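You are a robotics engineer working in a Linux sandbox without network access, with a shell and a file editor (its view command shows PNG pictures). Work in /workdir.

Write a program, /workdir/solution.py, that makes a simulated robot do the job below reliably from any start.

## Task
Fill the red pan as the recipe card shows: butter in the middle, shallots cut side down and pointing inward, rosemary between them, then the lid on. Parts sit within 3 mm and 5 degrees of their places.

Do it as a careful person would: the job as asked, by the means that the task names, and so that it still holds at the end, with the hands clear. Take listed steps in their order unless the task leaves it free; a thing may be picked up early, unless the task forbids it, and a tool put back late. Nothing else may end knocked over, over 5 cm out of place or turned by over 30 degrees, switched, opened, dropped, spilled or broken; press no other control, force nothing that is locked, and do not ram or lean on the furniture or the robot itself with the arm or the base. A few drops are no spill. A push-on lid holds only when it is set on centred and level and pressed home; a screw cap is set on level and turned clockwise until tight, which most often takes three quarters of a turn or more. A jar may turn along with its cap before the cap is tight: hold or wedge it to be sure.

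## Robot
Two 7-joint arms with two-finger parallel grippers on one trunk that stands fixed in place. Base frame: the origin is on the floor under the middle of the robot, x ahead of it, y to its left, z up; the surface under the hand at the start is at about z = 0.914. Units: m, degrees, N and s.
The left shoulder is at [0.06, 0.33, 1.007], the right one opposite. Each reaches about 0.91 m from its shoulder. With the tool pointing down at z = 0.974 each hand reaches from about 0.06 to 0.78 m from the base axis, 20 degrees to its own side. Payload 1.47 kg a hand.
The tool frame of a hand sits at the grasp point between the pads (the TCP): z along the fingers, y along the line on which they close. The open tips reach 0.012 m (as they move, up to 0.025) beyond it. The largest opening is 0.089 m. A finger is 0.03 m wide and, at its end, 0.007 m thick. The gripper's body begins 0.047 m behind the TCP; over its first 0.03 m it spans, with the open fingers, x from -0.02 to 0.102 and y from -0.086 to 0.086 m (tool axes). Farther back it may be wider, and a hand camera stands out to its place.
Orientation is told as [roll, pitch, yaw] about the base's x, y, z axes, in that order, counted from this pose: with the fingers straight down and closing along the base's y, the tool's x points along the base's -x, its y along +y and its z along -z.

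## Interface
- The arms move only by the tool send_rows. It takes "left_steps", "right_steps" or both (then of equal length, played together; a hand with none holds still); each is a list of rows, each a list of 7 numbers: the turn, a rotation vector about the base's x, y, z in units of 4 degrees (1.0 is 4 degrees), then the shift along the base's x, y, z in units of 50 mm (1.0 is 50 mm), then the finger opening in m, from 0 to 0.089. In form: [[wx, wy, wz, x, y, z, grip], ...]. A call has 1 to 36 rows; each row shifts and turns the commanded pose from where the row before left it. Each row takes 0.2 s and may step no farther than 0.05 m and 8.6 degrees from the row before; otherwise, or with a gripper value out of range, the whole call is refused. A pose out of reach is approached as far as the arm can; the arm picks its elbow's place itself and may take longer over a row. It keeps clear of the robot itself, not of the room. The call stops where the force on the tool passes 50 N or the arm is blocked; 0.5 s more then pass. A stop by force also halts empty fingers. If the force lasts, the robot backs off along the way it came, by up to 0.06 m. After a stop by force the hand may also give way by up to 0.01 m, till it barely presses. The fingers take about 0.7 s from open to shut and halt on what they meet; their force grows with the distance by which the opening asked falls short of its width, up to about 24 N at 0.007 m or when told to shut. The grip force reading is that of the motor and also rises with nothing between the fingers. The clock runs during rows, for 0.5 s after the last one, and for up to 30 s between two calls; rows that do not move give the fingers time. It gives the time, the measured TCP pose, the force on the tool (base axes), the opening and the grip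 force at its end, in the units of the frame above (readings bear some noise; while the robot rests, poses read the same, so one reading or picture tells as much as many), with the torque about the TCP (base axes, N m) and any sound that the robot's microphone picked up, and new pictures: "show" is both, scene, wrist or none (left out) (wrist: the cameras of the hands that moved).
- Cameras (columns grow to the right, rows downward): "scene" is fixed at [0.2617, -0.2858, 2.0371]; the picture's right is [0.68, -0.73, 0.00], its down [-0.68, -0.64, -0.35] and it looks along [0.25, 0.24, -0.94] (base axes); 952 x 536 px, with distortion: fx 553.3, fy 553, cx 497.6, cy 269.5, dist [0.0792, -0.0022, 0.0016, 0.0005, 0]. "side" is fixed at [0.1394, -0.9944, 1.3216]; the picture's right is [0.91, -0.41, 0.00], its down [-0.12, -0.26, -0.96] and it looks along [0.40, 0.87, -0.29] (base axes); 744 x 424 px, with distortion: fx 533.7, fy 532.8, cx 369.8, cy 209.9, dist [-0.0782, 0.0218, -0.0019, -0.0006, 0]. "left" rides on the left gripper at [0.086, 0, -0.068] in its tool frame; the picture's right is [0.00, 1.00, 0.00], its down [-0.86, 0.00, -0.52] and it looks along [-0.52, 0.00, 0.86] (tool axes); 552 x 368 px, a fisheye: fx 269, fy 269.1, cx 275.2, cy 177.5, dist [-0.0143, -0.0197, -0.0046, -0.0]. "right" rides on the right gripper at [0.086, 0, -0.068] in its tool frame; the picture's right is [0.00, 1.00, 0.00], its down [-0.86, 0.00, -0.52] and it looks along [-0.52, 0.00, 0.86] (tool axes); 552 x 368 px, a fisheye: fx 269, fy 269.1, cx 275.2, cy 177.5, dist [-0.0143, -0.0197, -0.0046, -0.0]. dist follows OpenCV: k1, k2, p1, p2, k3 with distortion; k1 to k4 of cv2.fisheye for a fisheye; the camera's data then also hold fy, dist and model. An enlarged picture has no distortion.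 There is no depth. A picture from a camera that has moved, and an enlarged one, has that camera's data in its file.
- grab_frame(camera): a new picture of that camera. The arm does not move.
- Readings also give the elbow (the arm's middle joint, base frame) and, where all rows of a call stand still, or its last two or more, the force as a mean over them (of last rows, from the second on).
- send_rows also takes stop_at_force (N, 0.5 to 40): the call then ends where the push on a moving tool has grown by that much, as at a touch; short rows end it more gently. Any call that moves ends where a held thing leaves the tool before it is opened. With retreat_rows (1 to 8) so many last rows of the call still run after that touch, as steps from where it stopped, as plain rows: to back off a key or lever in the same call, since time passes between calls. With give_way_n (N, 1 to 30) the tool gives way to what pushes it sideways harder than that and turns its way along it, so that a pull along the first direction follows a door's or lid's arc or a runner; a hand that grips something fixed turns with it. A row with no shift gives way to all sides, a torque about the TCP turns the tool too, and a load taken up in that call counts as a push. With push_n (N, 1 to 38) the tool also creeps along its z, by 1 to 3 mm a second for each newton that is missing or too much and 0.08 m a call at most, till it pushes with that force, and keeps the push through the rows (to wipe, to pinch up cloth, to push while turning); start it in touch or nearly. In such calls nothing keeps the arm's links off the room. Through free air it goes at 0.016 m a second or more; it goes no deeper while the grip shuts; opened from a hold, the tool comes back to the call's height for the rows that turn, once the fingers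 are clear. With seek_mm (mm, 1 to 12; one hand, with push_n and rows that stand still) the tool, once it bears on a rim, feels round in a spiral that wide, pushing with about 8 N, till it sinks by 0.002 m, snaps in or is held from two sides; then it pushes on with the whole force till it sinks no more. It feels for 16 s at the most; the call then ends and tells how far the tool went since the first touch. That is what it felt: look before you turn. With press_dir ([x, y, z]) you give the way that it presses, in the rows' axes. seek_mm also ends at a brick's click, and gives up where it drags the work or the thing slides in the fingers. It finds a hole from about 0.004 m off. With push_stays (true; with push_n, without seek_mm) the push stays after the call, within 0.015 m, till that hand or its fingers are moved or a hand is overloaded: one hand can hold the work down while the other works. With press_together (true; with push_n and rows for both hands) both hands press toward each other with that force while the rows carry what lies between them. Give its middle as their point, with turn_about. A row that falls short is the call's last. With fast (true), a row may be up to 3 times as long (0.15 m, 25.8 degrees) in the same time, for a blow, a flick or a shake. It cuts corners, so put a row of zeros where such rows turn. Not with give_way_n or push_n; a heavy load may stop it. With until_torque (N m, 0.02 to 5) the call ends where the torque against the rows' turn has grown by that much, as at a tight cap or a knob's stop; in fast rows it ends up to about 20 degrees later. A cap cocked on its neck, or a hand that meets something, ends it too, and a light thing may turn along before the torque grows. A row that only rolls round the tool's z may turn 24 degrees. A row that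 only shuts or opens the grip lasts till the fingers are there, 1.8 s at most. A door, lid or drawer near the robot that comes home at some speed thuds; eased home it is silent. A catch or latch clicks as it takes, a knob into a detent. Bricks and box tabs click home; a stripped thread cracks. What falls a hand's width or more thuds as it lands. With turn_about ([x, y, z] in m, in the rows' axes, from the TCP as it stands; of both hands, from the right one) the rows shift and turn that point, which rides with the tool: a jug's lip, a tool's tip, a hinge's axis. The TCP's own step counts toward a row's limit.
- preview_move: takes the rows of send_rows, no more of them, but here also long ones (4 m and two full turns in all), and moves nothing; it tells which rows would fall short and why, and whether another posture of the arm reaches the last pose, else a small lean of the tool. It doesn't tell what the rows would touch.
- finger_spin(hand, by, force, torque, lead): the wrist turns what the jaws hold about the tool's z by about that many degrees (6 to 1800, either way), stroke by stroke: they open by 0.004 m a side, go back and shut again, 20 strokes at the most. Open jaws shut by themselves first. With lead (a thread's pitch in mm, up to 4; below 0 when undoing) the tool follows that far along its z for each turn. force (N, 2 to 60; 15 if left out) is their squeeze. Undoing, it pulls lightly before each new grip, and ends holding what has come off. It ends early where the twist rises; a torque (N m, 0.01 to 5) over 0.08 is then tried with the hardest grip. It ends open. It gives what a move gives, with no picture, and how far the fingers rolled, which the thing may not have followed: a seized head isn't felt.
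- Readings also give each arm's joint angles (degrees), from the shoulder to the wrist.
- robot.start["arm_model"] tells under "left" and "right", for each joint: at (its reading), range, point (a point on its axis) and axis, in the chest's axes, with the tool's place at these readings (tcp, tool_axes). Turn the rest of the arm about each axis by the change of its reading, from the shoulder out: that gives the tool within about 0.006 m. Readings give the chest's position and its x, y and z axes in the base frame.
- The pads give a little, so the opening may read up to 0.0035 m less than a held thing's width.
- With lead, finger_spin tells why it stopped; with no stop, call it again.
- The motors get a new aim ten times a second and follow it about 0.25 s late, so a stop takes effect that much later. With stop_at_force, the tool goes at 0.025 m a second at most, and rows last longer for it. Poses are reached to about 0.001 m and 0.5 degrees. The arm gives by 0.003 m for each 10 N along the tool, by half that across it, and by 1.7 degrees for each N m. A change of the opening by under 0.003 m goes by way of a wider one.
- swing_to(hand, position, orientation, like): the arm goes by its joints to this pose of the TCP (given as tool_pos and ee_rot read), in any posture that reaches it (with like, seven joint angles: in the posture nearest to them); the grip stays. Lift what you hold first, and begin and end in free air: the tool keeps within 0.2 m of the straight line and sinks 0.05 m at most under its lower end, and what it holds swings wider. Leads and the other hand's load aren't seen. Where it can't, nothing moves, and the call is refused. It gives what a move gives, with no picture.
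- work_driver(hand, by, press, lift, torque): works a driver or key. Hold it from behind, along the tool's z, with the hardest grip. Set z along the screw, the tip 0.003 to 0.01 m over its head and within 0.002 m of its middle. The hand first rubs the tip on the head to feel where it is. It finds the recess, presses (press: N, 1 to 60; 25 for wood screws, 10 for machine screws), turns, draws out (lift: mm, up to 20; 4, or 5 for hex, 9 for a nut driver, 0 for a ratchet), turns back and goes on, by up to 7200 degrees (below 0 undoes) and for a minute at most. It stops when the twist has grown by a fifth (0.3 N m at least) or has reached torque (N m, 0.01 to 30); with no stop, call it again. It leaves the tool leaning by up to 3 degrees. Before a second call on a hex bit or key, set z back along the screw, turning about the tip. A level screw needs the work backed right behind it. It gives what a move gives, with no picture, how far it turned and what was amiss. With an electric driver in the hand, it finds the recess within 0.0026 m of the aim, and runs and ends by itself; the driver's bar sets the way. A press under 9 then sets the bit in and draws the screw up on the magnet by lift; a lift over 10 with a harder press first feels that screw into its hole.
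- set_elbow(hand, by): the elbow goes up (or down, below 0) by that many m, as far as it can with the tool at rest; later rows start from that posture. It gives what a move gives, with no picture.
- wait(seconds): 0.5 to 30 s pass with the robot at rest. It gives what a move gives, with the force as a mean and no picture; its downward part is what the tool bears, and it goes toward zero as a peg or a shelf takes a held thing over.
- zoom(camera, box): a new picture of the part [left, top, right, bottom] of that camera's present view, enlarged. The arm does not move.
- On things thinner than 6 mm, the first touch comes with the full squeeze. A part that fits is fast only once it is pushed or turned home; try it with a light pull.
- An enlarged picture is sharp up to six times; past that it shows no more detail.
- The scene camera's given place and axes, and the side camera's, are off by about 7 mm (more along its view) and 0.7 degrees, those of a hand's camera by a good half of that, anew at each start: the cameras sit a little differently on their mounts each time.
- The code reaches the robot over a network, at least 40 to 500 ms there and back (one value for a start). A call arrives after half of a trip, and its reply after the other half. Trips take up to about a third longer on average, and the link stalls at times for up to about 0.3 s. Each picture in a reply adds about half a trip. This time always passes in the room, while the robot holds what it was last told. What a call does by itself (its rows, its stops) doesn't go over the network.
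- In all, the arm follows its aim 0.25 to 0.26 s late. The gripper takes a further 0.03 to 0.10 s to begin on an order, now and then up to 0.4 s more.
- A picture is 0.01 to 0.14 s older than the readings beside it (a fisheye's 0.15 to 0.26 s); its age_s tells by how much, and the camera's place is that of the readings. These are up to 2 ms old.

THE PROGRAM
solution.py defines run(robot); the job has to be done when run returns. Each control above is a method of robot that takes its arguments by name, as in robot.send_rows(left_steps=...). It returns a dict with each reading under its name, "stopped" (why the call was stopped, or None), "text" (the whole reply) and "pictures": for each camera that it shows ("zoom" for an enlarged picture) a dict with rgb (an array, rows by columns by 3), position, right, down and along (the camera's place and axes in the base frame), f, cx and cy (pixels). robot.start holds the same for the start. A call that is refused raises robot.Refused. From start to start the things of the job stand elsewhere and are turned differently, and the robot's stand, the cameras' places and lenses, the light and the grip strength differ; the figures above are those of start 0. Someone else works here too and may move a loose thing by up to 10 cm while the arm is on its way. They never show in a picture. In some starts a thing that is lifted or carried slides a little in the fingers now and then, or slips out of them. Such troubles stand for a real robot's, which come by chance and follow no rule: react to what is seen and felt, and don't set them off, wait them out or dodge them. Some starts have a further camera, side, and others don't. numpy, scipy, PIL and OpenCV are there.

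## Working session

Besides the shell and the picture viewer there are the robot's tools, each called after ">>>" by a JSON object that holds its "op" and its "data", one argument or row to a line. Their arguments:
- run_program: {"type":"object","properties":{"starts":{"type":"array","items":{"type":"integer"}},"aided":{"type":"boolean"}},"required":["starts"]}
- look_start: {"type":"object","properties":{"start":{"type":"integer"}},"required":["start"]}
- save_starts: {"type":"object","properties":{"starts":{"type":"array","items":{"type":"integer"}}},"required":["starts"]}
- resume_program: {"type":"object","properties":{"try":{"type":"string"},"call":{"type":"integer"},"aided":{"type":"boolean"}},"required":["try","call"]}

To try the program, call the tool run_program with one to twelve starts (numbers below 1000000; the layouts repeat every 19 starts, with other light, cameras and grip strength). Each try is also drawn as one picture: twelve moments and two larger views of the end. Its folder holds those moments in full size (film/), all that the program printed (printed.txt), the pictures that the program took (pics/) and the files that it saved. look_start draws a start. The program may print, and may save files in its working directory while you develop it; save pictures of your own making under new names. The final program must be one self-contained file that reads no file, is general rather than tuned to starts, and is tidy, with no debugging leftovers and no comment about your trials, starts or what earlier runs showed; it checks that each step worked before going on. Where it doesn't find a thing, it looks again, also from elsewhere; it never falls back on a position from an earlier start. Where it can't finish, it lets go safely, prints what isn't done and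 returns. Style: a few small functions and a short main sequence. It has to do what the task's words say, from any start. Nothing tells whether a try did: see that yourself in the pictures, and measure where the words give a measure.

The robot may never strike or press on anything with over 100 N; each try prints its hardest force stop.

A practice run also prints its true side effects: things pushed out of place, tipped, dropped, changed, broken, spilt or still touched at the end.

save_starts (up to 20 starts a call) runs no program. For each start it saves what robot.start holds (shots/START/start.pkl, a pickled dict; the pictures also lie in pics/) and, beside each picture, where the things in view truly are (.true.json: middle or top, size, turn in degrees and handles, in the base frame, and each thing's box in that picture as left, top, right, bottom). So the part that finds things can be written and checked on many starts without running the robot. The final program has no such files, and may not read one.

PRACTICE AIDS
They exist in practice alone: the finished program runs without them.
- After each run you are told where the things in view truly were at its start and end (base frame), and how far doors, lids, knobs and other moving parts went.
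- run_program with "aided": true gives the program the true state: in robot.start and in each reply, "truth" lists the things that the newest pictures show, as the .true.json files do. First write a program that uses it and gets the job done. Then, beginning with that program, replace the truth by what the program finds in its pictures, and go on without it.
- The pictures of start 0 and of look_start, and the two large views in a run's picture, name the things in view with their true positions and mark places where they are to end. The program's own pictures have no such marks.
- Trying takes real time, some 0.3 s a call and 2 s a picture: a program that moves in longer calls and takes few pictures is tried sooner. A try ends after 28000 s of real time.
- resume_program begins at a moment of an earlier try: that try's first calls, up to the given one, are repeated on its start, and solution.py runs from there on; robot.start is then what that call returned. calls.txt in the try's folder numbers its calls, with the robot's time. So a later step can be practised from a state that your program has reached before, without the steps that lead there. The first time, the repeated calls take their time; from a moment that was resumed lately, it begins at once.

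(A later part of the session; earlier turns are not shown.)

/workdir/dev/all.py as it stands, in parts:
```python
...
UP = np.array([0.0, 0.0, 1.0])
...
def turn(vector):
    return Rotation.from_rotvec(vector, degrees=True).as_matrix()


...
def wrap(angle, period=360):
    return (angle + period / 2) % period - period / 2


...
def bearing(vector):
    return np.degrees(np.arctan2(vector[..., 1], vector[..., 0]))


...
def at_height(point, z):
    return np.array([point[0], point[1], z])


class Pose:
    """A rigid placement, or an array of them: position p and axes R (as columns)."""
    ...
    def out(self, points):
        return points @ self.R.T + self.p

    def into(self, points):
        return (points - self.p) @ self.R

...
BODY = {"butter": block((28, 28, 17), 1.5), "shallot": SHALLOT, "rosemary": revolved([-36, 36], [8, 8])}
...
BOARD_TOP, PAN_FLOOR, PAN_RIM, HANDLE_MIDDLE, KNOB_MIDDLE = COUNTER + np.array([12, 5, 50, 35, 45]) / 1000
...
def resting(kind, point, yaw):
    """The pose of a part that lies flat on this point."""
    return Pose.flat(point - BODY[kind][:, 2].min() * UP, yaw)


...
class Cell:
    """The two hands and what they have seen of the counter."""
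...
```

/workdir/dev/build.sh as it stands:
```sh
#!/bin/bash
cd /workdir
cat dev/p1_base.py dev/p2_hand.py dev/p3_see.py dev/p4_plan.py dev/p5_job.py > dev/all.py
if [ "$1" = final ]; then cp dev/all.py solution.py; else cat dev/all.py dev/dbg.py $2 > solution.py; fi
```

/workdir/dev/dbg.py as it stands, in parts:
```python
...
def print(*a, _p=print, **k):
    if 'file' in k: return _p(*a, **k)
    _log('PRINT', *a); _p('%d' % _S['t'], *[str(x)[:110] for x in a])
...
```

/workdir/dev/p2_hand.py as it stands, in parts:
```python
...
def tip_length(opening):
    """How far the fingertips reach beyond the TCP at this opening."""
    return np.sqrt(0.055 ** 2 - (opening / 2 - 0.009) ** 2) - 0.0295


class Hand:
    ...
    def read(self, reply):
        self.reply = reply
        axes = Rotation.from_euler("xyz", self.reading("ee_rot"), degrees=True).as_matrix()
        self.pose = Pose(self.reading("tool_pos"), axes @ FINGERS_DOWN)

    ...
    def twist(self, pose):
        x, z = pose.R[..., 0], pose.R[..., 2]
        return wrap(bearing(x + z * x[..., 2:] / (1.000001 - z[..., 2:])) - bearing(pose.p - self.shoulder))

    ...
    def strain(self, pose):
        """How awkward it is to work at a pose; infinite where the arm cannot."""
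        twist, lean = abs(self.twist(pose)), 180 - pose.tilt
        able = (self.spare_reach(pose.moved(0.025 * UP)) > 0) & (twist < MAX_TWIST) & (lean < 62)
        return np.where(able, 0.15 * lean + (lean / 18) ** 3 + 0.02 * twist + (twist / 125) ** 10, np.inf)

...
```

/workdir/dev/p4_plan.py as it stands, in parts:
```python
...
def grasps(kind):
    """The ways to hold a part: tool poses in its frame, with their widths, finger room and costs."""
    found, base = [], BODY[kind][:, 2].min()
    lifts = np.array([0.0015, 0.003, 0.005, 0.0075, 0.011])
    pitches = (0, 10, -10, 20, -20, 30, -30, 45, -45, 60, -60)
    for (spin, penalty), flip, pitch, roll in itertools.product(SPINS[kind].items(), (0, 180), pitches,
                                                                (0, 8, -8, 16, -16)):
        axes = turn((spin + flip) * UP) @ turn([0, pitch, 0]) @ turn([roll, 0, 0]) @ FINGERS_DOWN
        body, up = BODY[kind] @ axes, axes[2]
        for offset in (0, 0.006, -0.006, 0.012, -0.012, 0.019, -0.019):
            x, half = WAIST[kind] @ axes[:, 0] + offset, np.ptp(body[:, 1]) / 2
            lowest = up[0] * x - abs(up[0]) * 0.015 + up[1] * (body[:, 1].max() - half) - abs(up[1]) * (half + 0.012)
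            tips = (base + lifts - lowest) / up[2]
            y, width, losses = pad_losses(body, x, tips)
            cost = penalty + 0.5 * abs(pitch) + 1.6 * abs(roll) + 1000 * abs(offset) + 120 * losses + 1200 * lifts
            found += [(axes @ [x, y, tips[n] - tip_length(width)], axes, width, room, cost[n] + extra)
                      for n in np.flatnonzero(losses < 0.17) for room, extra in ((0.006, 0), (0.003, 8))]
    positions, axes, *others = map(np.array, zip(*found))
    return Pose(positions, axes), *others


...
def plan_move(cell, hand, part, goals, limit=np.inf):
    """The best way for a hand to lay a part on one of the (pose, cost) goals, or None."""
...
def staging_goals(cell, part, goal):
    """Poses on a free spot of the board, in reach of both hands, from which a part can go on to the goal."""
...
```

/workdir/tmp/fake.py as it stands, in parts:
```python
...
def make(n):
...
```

View /workdir/tmp/a.png

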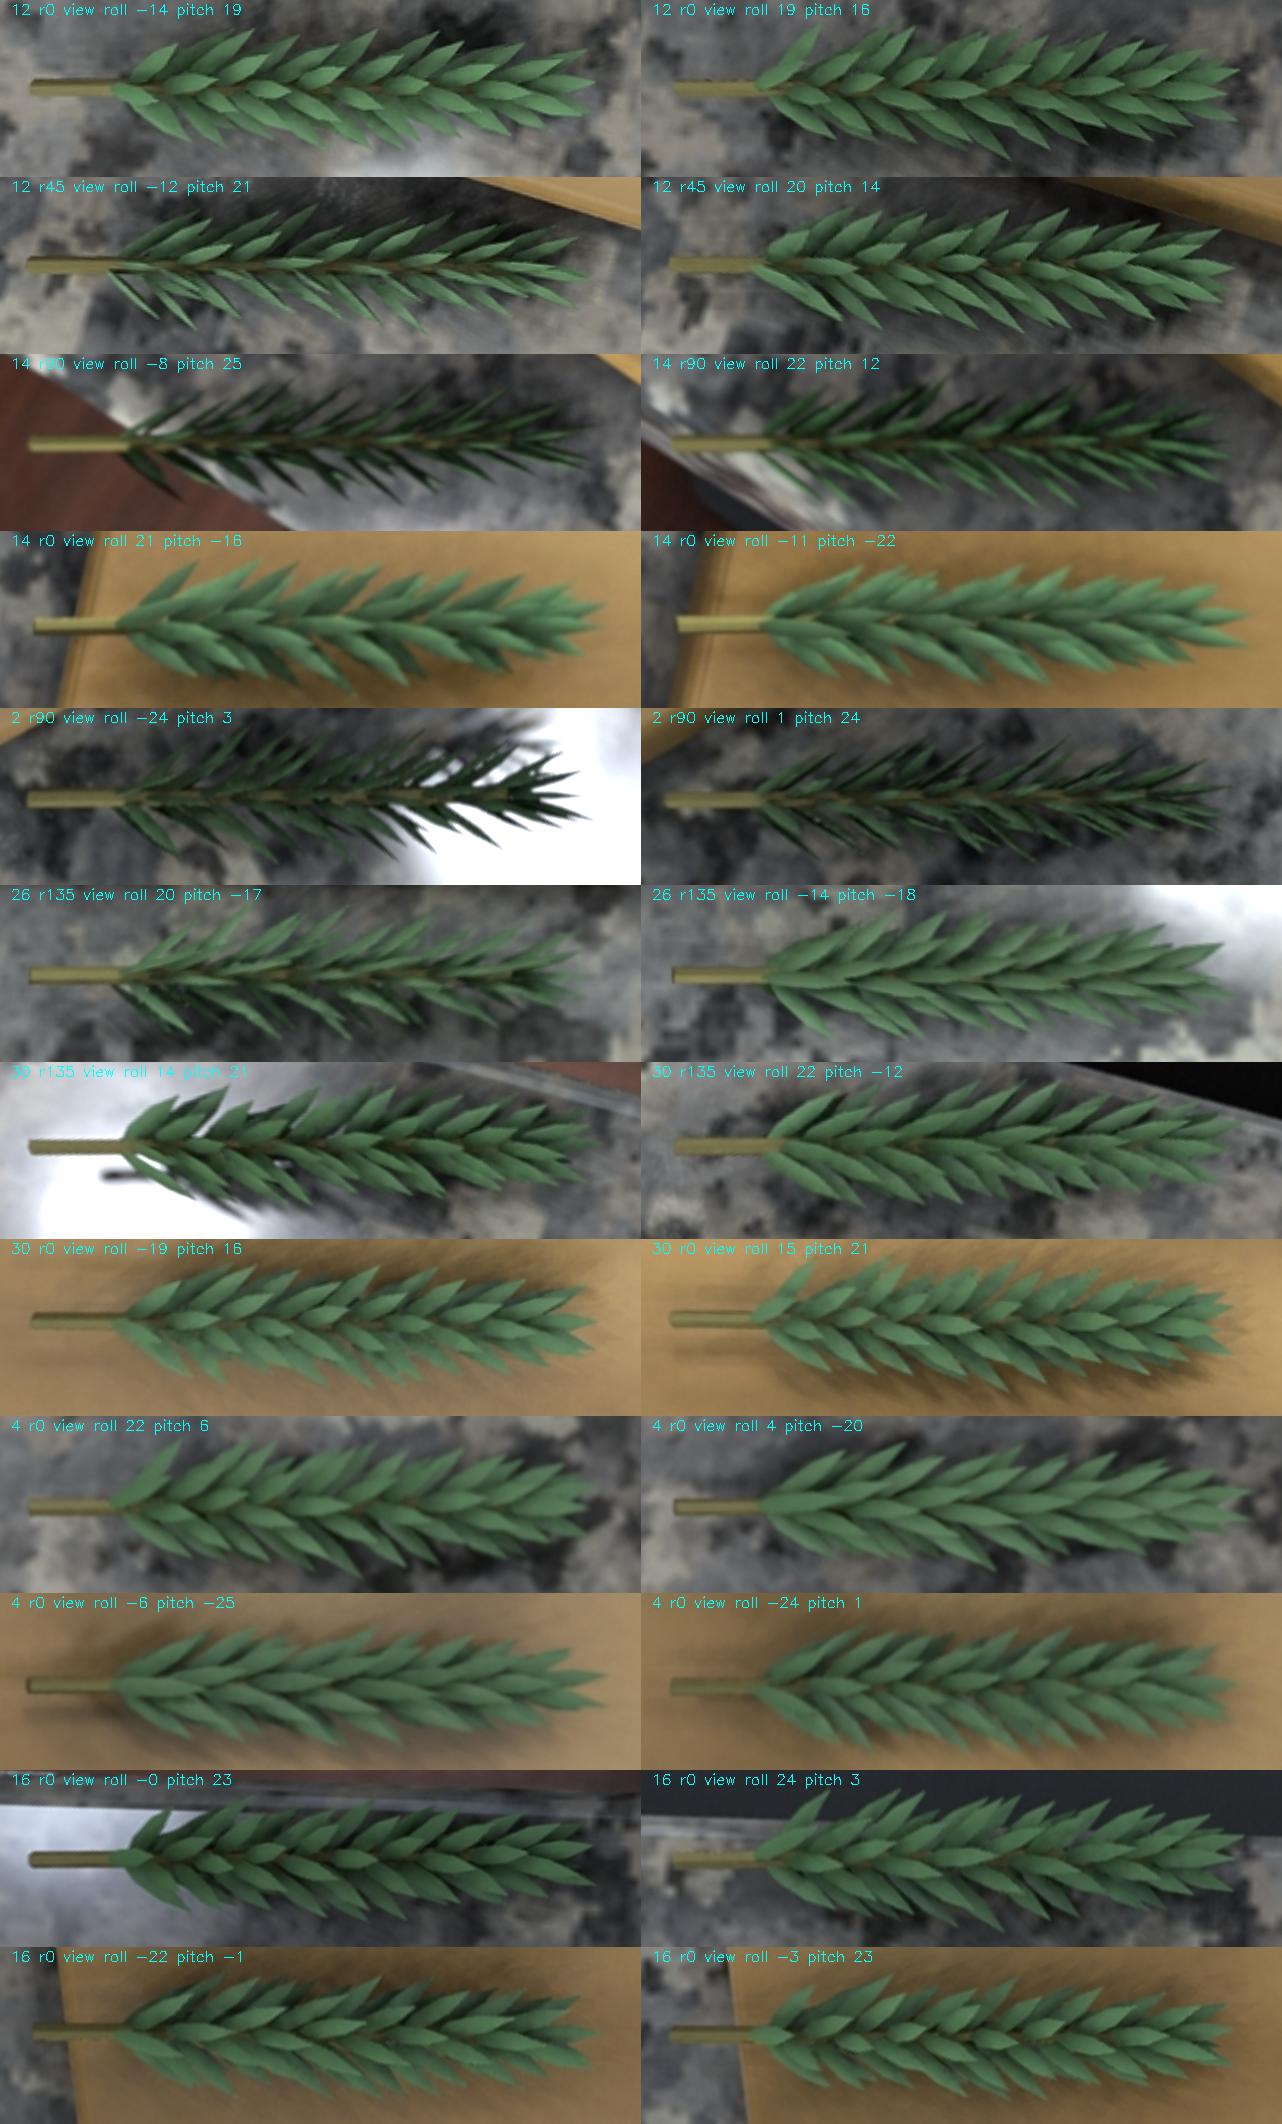

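```bash
cd /workdir; grep -A2 "CARRY Rr~" runs/011_start45/log.txt | cut -c1-170; python - <<'EOF'
s=open('dev/p4_plan.py').read()
s=s.replace("pitches = (0, 10, -10, 20, -20, 30, -30, 45, -45, 60, -60)","pitches = (0, 10, -10, 20, -20, 30, -30, 45, -45, 60, -60, 70, -70)")
open('dev/p4_plan.py','w').write(s)
s=open('dev/p2_hand.py').read()
s=s.replace("(lean < 62)","(lean < 72)")
open('dev/p2_hand.py','w').write(s)
EOF
bash dev/build.sh
cat > tmp/e3.py <<'EOF'
exec(open('/workdir/tmp/fake.py').read())
Cell.use=lambda s,h:h
def rolled(kind,goal,vec,drop=0):
    R=goal.R@turn(vec);z=goal.out(BODY[kind])[:,2].min()-(BODY[kind]@R.T)[:,2].min()+drop
    return Pose(at_height(goal.p,z),R)
def show(m,part):
    if not m: print('none');return
    g=part.pose.R.T@m.pick.R;h=m.hand
    print(h.name,'lean %.0f/%.0f twist %.0f/%.0f spin %.0f pitch %.0f roll %.0f'%(180-m.pick.tilt,180-m.place.tilt,h.twist(m.pick),h.twist(m.place),wrap(bearing(g[:,1])-90,180),np.degrees(np.arcsin(g[2,0])),np.degrees(np.arcsin(g[2,1]))),np.round(part.pose.into(m.pick.out(UP*tip_length(m.width)))*1000,1),'goal tilt %.0f z %.3f'%(m.goal.tilt,m.goal.p[2]),np.round(m.pick.R[:,2],2),np.round(m.place.R[:,2],2))
c=make(4)
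for kind,vecs in (('rosemary',([45,0,0],)),('rosemary',([90,0,0],)),('shallot',([0,115,0],[0,-115,0])),('shallot',([0,125,0],[0,-125,0]))):
    part=[p for p in c.parts if p.kind==kind][0]
    G=staging_goals(c,part,c.pan)
    for yaw in (0,45,90,180):
        part.pose=resting(kind,at_height(G[0][0].p,BOARD_TOP),bearing(G[0][0].p-c.cook.shoulder)+yaw)
        t=time.time();goals=[(rolled(kind,g,v,d),k+2000*d) for g,k in G for v in vecs for d in (0,.008)]
        print(kind,vecs[0],yaw,end=' ');show(plan_move(c,c.cook,part,goals),part);print('   %.1fs'%(time.time()-t))
EOF
OMP_NUM_THREADS=1 timeout 550 python tmp/e3.py
```

```text
 944.2 #447 CARRY Rr~ lean 0/0 twist 8/-82 spin -90 pitch 0 roll 0 at [0.0, 6.0, -6.5] w 72/84 goal [0.5018, 0.0675, 0.934] 50.9
 970.7 #462 PRINT rosemary: the fingers shut on nothing; looking again
1027.3 #486   rim [0.1, -0.1]
--
1066.6 #493 CARRY Rr~ lean 0/0 twist -2/-81 spin -90 pitch 0 roll 0 at [0.0, 0.0, -6.5] w 72/84 goal [0.5017, 0.0675, 0.934] 50.9
1085.5 #504   took right p[0.3482, -0.0096, 0.9342] tw-2 lean0 j7 3 w72.0 g15.5 F[0.9, 0.4, 1.1] d[-0.1, 0.3, 0.3] r[0.1, -0.1, -0.2]
1090.1 #505   over right p[0.5023, 0.0669, 1.0154] tw-81 lean0 j7 77 w72.0 g15.4 F[-0.3, -0.6, -0.1]
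rosemary [45, 0, 0] 0 right lean 20/25 twist 89/-47 spin 90 pitch -20 roll 0 [0.  0.  0.1] goal tilt 45 z 0.934 [ 0.21 -0.27 -0.94] [ 0.42 -0.06 -0.91]
   1.5s
rosemary [45, 0, 0] 45 right lean 20/25 twist -45/87 spin -90 pitch 20 roll 0 [0.  0.  0.1] goal tilt 45 z 0.934 [ 0.34 -0.04 -0.94] [ 0.25 -0.34 -0.91]
   0.2s
rosemary [45, 0, 0] 90 right lean 20/25 twist 0/87 spin -90 pitch 20 roll 0 [0.  0.  0.1] goal tilt 45 z 0.934 [ 0.27  0.21 -0.94] [ 0.25 -0.34 -0.91]
   0.2s
rosemary [45, 0, 0] 180 right lean 8/37 twist 0/42 spin 0 pitch 0 roll -8 [-0.  -0.5 -3.7] goal tilt 45 z 0.942 [-0.09  0.11 -0.99] [ 0.6  -0.09 -0.8 ]
   0.2s
rosemary [90, 0, 0] 0 right lean 20/70 twist 89/-48 spin 90 pitch -20 roll 0 [0.  7.2 2.1] goal tilt 90 z 0.934 [ 0.21 -0.27 -0.94] [ 0.93 -0.14 -0.34]
   0.1s
rosemary [90, 0, 0] 45 right lean 30/60 twist 134/-48 spin 90 pitch -30 roll 0 [-0.   0.6  1. ] goal tilt 90 z 0.942 [ 0.5  -0.06 -0.87] [ 0.86 -0.13 -0.5 ]
   0.2s
rosemary [90, 0, 0] 90 right lean 60/30 twist 0/87 spin -90 pitch 60 roll 0 [ 0.  -0.8  6.5] goal tilt 90 z 0.942 [ 0.68  0.54 -0.5 ] [ 0.3  -0.4  -0.87]
   0.2s
rosemary [90, 0, 0] 180 right lean 60/30 twist 92/87 spin -90 pitch 60 roll 0 [-0.  -0.8  6.5] goal tilt 90 z 0.942 [-0.54  0.68 -0.5 ] [ 0.3  -0.4  -0.87]
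   0.2s
shallot [0, 115, 0] 0 none
   1.7s
shallot [0, 115, 0] 45 none
   0.1s
shallot [0, 115, 0] 90 none
   0.1s
shallot [0, 115, 0] 180 none
   0.1s
shallot [0, 125, 0] 0 none
   0.1s
shallot [0, 125, 0] 45 none
   0.1s
shallot [0, 125, 0] 90 none
   0.1s
shallot [0, 125, 0] 180 none
   0.1s
```

```bash
cd /workdir; ls; wc -l dev/*.py; cat dev/build.sh; ls runs | tail -30
```

```text
dev
pics
runs
shots
solution.py
start0
tmp
  1188 dev/all.py
    82 dev/dbg.py
   223 dev/p1_base.py
   176 dev/p2_hand.py
   303 dev/p3_see.py
   139 dev/p4_plan.py
   347 dev/p5_job.py
  2458 total
#!/bin/bash
cd /workdir
cat dev/p1_base.py dev/p2_hand.py dev/p3_see.py dev/p4_plan.py dev/p5_job.py > dev/all.py
if [ "$1" = final ]; then cp dev/all.py solution.py; else cat dev/all.py dev/dbg.py $2 > solution.py; fi
008_start1
008_start12
008_start14
008_start16
008_start2
008_start26
008_start30
008_start4
008_start8
008_start9
009_start0
009_start1
009_start6
009_start7
010_start0
010_start1
010_start6
010_start7
011_start38
011_start39
011_start40
011_start41
011_start42
011_start43
011_start44
011_start45
011_start46
011_start47
011_start48
011_start49
```

```bash
cd /workdir; cat dev/p1_base.py dev/p2_hand.py
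```

```text
"""Fills the pan as the recipe card shows and puts its lid on."""
import contextlib
import functools
import itertools

import cv2
import numpy as np
from scipy.optimize import approx_fprime, least_squares
from scipy.spatial.transform import Rotation

COUNTER = 0.914
UP = np.array([0.0, 0.0, 1.0])
FINGERS_DOWN = np.diag([-1.0, 1.0, -1.0])
CAMERA_IN_TOOL = np.array([0.0866, 0.0, -0.068])
WIDE_OPEN = 0.089
MAX_TWIST = 150
TRAVEL_HEIGHT = COUNTER + 0.11


class Trouble(Exception):
    """A step did not work out; the caller may look again and retry."""


# ---------------------------------------------------------------- geometry

def turn(vector):
    return Rotation.from_rotvec(vector, degrees=True).as_matrix()


def turn_of(matrix):
    return Rotation.from_matrix(matrix).as_rotvec(degrees=True)


def wrap(angle, period=360):
    return (angle + period / 2) % period - period / 2


def heading(degrees):
    a = np.radians(degrees)
    return np.stack([np.cos(a), np.sin(a), 0 * a], -1)


def bearing(vector):
    return np.degrees(np.arctan2(vector[..., 1], vector[..., 0]))


def gap(a, b):
    return np.linalg.norm((np.asarray(a) - b)[..., :2], axis=-1)


def at_height(point, z):
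    return np.array([point[0], point[1], z])


class Pose:
    """A rigid placement, or an array of them: position p and axes R (as columns)."""

    def __init__(self, p, R=np.eye(3)):
        self.p, self.R = np.array(p, float), R

    @classmethod
    def flat(cls, p, yaw):
        return cls(p, turn(yaw * UP))

    def __matmul__(self, other):
        return Pose(self.out(other.p), self.R @ other.R)

    def __getitem__(self, index):
        return Pose(self.p[index], self.R[index])

    def out(self, points):
        return points @ self.R.T + self.p

    def into(self, points):
        return (points - self.p) @ self.R

    def moved(self, shift):
        return Pose(self.p + shift, self.R)

    def backed(self, distance):
        return self.moved(-distance * self.R[:, 2])

    def nudged(self, step):
        """Shifted by step[:3] (mm) and turned by step[3:] (degrees)."""
        return Pose(self.p + step[:3] / 1000, turn(step[3:]) @ self.R)

    @property
    def yaw(self):
        return bearing(self.R[..., 0])

    @property
    def tilt(self):
        return np.degrees(np.arccos(np.clip(self.R[..., 2, 2], -1, 1)))


# ----------------------------------------------------------------- cameras

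class View:
    """A picture with its camera; mount and white correct its given place and colours."""

    def __init__(self, picture, mount=Pose([0, 0, 0]), white=1.0):
        axes = np.array([picture["right"], picture["down"], picture["along"]]).T
        self.picture, self.rgb = picture, np.ascontiguousarray(picture["rgb"] / white, np.float32)
        self.pose = Pose(picture["position"], turn(turn_of(axes))) @ mount
        self.focal = np.array([picture["f"], picture.get("fy", picture["f"])])
        self.model, self.k = picture.get("model"), picture.get("dist")
        self.centre = np.array([picture["cx"], picture["cy"]]) - (0.5 if self.model else 0)

    def fisheye_gain(self, angle):
        return np.polyval([*self.k[3::-1], 1], angle ** 2)

    def project(self, points):
        q = self.pose.into(points)
        if self.model == "fisheye":
            r = np.hypot(q[..., :1], q[..., 1:2]) + 1e-12
            angle = np.minimum(np.arctan2(r, q[..., 2:]), 1.3)
            xy = q[..., :2] / r * angle * self.fisheye_gain(angle)
        else:
            xy = q[..., :2] / np.maximum(q[..., 2:], 1e-3)
            if self.model:
                r2 = np.minimum((xy ** 2).sum(-1, keepdims=True), 1.5)
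                xy = xy * (1 + self.k[0] * r2 + self.k[1] * r2 ** 2)
        return xy * self.focal + self.centre

    def on_plane(self, pixels, z):
        """Where the rays of a hand camera's pixels meet the height z."""
        xy = (pixels - self.centre) / self.focal
        if self.model == "fisheye":
            angle = r = np.linalg.norm(xy, axis=-1, keepdims=True) + 1e-12
            for _ in range(6):
                angle = r / self.fisheye_gain(angle)
            xy = xy / r * np.tan(angle)
        rays = np.concatenate([xy, np.ones_like(xy[..., :1])], -1) @ self.pose.R.T
        return self.pose.p + rays * (z - self.pose.p[2]) / rays[..., 2:]

    def sees(self, points):
        pixels = self.project(points)
        inside = ((pixels > 2) & (pixels < np.array(self.rgb.shape[1::-1]) - 3)).all(-1)
        if self.model == "fisheye":
            x, y = np.moveaxis((pixels - self.centre) / self.focal, -1, 0)
            fingers = (y > 0.13) & (abs(x) > 0.28) | (y > 0.55)
            inside &= (np.hypot(x, y) < 0.95) & ~fingers
        return inside

    def colours(self, points):
        """The picture's colours at a two-dimensional array of points."""
        return sample(self.rgb, self.project(points))


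def sample(image, pixels):
    pixels = pixels.astype(np.float32)
    return cv2.remap(image, pixels[..., 0], pixels[..., 1], cv2.INTER_LINEAR,
                     borderMode=cv2.BORDER_REPLICATE)


def grid(pose, half, step):
    """Points on the xy plane of a pose, as the pixels of a top view."""
    xs, ys = (np.arange(-n, n + 1) * step for n in np.round(np.broadcast_to(half, 2) / step))
    return pose.out(np.stack(np.broadcast_arrays(xs[None], ys[:, None], 0.0), -1))


def blur(image, sigma):
    return cv2.GaussianBlur(image.astype(np.float32), (0, 0), sigma)


def speckles(view, points):
    """The fine pattern in a top view of the counter, and where it shows bare granite."""
    grey = view.colours(points).mean(-1)
    pattern = (blur(grey, 1) - blur(grey, 5)) / (blur(grey, 8) + 1)
    near = gap(points, view.pose.p) < 1.3 * (view.pose.p[2] - COUNTER)
    bare = view.sees(points) & near & (cv2.cornerMinEigenVal(pattern, 9) > 0.012 ** 2)
    bare = cv2.morphologyEx(np.uint8(bare), cv2.MORPH_CLOSE, np.ones((7, 7)))
    return pattern, cv2.erode(bare, np.ones((29, 29))) > 0


def match_counter(views, reach):
    """Pixel pairs that show the same speckle of the counter in two views."""
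    middle = np.mean([view.pose.p for view in views], 0)
    points = grid(Pose(at_height(middle, COUNTER)), 0.36, 0.001)
    maps, pairs, h = [speckles(view, points) for view in views], [], 12
    for i, j in itertools.combinations(range(len(views)), 2):
        (first, usable_i), (second, usable_j) = maps[i], maps[j]
        found = []
        for y, x in np.argwhere((usable_i & usable_j)[40:-40:10, 40:-40:10]) * 10 + 40:
            w = h + reach
            score = cv2.matchTemplate(second[y - w:y + w + 1, x - w:x + w + 1],
                                      first[y - h:y + h + 1, x - h:x + h + 1], cv2.TM_CCOEFF_NORMED)
            _, best, _, (u, v) = cv2.minMaxLoc(score)
            if best < 0.75 or not (0 < u < 2 * reach and 0 < v < 2 * reach):
                continue
            before, after = score[[v, v - 1], [u - 1, u]], score[[v, v + 1], [u + 1, u]]
            sharpness = 2 * best - before - after
            if sharpness.min() > 0.03:
                shift = np.array([u, v]) - reach + (after - before) / (2 * sharpness)
                found.append([points[y, x], points[y, x] + np.append(shift, 0) / 1000])
        if found:
            found = np.array(found)
            pairs.append((i, views[i].project(found[:, 0]), j, views[j].project(found[:, 1])))
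    return pairs


def solve_mount(pictures):
    """The correction of a hand camera's mount that makes its pictures agree, and the granite's colour."""
    def views_for(step):
        return [View(picture, Pose([0, 0, 0]).nudged(step)) for picture in pictures]

    def mismatch(step):
        views = views_for(step)
        return np.concatenate([(views[i].on_plane(a, COUNTER) - views[j].on_plane(b, COUNTER))[:, :2].ravel()
                               for i, a, j, b in pairs]) * 1000

    step = np.zeros(6)
    for reach, scales in ((26, (5, 1)), (4, (0.3,))):
        pairs = match_counter(views_for(step), reach)
        if len(pairs) < 3:
            raise Trouble("too little of the counter is in view to calibrate a hand camera")
        for scale in scales:
            step = least_squares(mismatch, step, loss="cauchy", f_scale=scale).x
    if (abs(mismatch(step)) < 0.5).sum() < 120:
        raise Trouble("a hand camera's pictures do not agree")
    views = views_for(step)
    granite = np.concatenate([sample(blur(views[i].rgb, 4), a[None])[0] for i, a, _, _ in pairs])
    return Pose([0, 0, 0]).nudged(step), np.median(granite, 0)


# -------------------------------------------------------------------- arms

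def tip_length(opening):
    """How far the fingertips reach beyond the TCP at this opening."""
    return np.sqrt(0.055 ** 2 - (opening / 2 - 0.009) ** 2) - 0.0295


class Hand:
    """One arm with its gripper and camera."""

    def __init__(self, robot, name):
        self.robot, self.name = robot, name
        self.side = 1 if name == "left" else -1
        self.shoulder = np.add(robot.start["chest position"], robot.start["arm_model"][name]["point"][1])
        self.mount, self.white, self.opening = Pose([0, 0, 0]), None, WIDE_OPEN
        self.read(robot.start)

    def read(self, reply):
        self.reply = reply
        axes = Rotation.from_euler("xyz", self.reading("ee_rot"), degrees=True).as_matrix()
        self.pose = Pose(self.reading("tool_pos"), axes @ FINGERS_DOWN)

    def reading(self, key):
        return np.array(self.reply[f"{self.name}_{key}"])

    def compose(self, p, twist, lean=0 * UP):
        """The tool at p, twisted from 'camera away from the shoulder', then leaned."""
        yaw = bearing(p - self.shoulder) + 180 + twist
        return Pose(p, turn(lean) @ turn(yaw * UP) @ FINGERS_DOWN)

    def twist(self, pose):
        x, z = pose.R[..., 0], pose.R[..., 2]
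        return wrap(bearing(x + z * x[..., 2:] / (1.000001 - z[..., 2:])) - bearing(pose.p - self.shoulder))

    def decompose(self, pose):
        axis = np.cross(-UP, pose.R[:, 2])
        return np.r_[pose.p, self.twist(pose), axis / (np.linalg.norm(axis) + 1e-12) * (180 - pose.tilt)]

    def leaning(self, p, lean, twist=0):
        """The tool at p with its fingers pointing away from the shoulder by this angle."""
        return self.compose(p, twist, lean * np.cross(heading(bearing(p - self.shoulder)), UP))

    def spare_reach(self, pose):
        """How far the elbow is from straight at this pose."""
        along = pose.R[..., 2]
        back = self.shoulder - (pose.p - 0.2467 * along)
        height = (back * along).sum(-1)
        return 0.638 - np.hypot(height, np.sqrt((back ** 2).sum(-1) - height ** 2) - 0.076)

    def within_reach(self, pose):
        """The pose, drawn toward the shoulder as far as need be."""
        inward = -heading(bearing(pose.p - self.shoulder))
        while self.spare_reach(pose) < 0 and gap(pose.p, self.shoulder) > 0.2:
            pose = pose.moved(0.004 * inward)
        return pose

    def strain(self, pose):
        """How awkward it is to work at a pose; infinite where the arm cannot."""
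        twist, lean = abs(self.twist(pose)), 180 - pose.tilt
        able = (self.spare_reach(pose.moved(0.025 * UP)) > 0) & (twist < MAX_TWIST) & (lean < 72)
        return np.where(able, 0.15 * lean + (lean / 18) ** 3 + 0.02 * twist + (twist / 125) ** 10, np.inf)

    def rows_through(self, poses, steps, swing=7.5):
        """Rows of at most these shifts and this turn that keep the wrist within its range."""
        here, last, rows = self.decompose(self.pose), self.pose, []
        joint = self.side * self.reading("joint angles")[6]
        here[3] = joint + wrap(here[3] - joint)
        for pose, step in zip(poses, np.broadcast_to(steps, len(poses))):
            there = self.decompose(pose)
            for count in itertools.count(int(np.linalg.norm(pose.p - last.p) / step) + 1):
                path = [self.compose(s[:3], s[3], s[4:]) for s in np.linspace(here, there, count + 1)[1:]]
                more = np.array([np.r_[turn_of(b.R @ a.R.T) / 4, (b.p - a.p) / 0.05, self.opening]
                                 for a, b in zip([last] + path, path)])
                if np.linalg.norm(more[:, :3], axis=1).max() * 4 < swing and abs(there - here)[3] / count < 90:
                    break
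            here, last, rows = there, pose, rows + more.tolist()
        return rows

    def can_follow(self, poses):
        rows = self.rows_through(poses, 0.3, 40)[:36]
        return "fall short" not in self.robot.preview_move(**{f"{self.name}_steps": rows})["text"]

    def send(self, rows, **options):
        """Play the rows; gives the reason if they were stopped."""
        for first in range(0, len(rows), 36):
            self.read(self.robot.send_rows(**{f"{self.name}_steps": rows[first:first + 36]}, **options))
            if self.reply["stopped"]:
                return self.reply["stopped"]

    def still(self, count):
        return [[0.0] * 6 + [float(self.opening)]] * count

    def move(self, *poses, step=0.04, rest=0):
        """Go through the poses, then stand still for so many rows."""
        stopped = self.send(self.rows_through(poses, step) + self.still(rest))
        if stopped:
            raise Trouble(stopped)
        if self.distance(poses[-1]) > 0.01:
            raise Trouble(f"the {self.name} hand fell short of its pose")

    def settle(self, pose):
        """Take up a pose close by exactly."""
        for _ in range(3):
            if self.distance(pose) < 0.0004 and np.linalg.norm(turn_of(pose.R @ self.pose.R.T)) < 0.4:
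                return
            self.move(pose, step=0.004, rest=1)

    def feel(self, pose, step, force=3):
        """Go slowly toward the pose; true if a touch ended the move."""
        return self.send(self.rows_through([pose], step) + self.still(1), stop_at_force=force)

    def distance(self, pose):
        return np.linalg.norm(self.pose.p - pose.p)

    def grip(self, opening, rest=2):
        self.opening = float(np.clip(opening, 0, WIDE_OPEN))
        self.send(self.still(1 + rest))

    def holding(self):
        return self.reading("grip_force") > 3 and self.reading("width") > 0.008

    def raised(self, pose, z):
        return self.within_reach(pose.moved(max(z - pose.p[2], 0) * UP))

    def let_go(self, opening, level=TRAVEL_HEIGHT):
        """Open the fingers, draw them back and rise."""
        self.grip(opening, rest=1)
        back = self.within_reach(self.pose.backed(0.025))
        self.move(back, self.raised(back, level), step=(0.008, 0.02))

    def park(self):
        rest = self.compose(self.shoulder + [0.27, 0.13 * self.side, 0.17], -self.side * 30)
        if self.distance(rest) > 0.02:
            self.move(rest)
            self.read(self.robot.set_elbow(hand=self.name, by=0.2))

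    def picture(self, reply, key):
        return dict(reply["pictures"][key], position=self.pose.out(CAMERA_IN_TOOL))

    def picture_from(self, pose):
        self.opening = WIDE_OPEN
        self.move(self.raised(pose, TRAVEL_HEIGHT - 0.01), rest=5)
        return self.picture(self.robot.grab_frame(camera=self.name), self.name)

    def sweep(self, middle):
        """Views of the counter around a point from five poses; the first sweep calibrates the camera."""
        stations = ((135, 0, 0.06, 0.246), (45, 0, -0.06, 0.196), (0, -0.1, 0, 0.246),
                    (-45, 0, 0.06, 0.196), (-135, 0, -0.06, 0.246))
        pictures = [self.picture_from(self.compose(at_height(middle, COUNTER) + shift, -self.side * twist))
                    for twist, *shift in stations]
        if self.white is None:
            self.mount, self.white = solve_mount(pictures)
        return [View(picture, self.mount, self.white) for picture in pictures]

    def viewpoint(self, point, sideways, twist):
        """The most upright pose in reach that has the point in front of the camera."""
        for lean in range(0, 46, 5):
            axes = self.leaning(point, lean, twist).R
            pose = Pose(point - axes @ [0.03, sideways, 0.10], axes)
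            if self.spare_reach(pose) > 0:
                break
        return pose

    def look(self, point, twist=0):
        """Whole and enlarged views of a point from two sides."""
        wholes, close_ups = [], []
        for sideways in (-0.05, 0.05):
            whole = View(self.picture_from(self.viewpoint(point, sideways, twist)), self.mount, self.white)
            half = whole.focal[0] * 0.06 / np.linalg.norm(point - whole.pose.p)
            middle = np.clip(whole.project(point), half, np.array(whole.rgb.shape[1::-1]) - half)
            zoomed = self.robot.zoom(camera=self.name, box=[int(v) for v in np.r_[middle - half, middle + half]])
            wholes.append(whole)
            close_ups.append(View(self.picture(zoomed, "zoom"), self.mount, self.white))
        return wholes, close_ups
```

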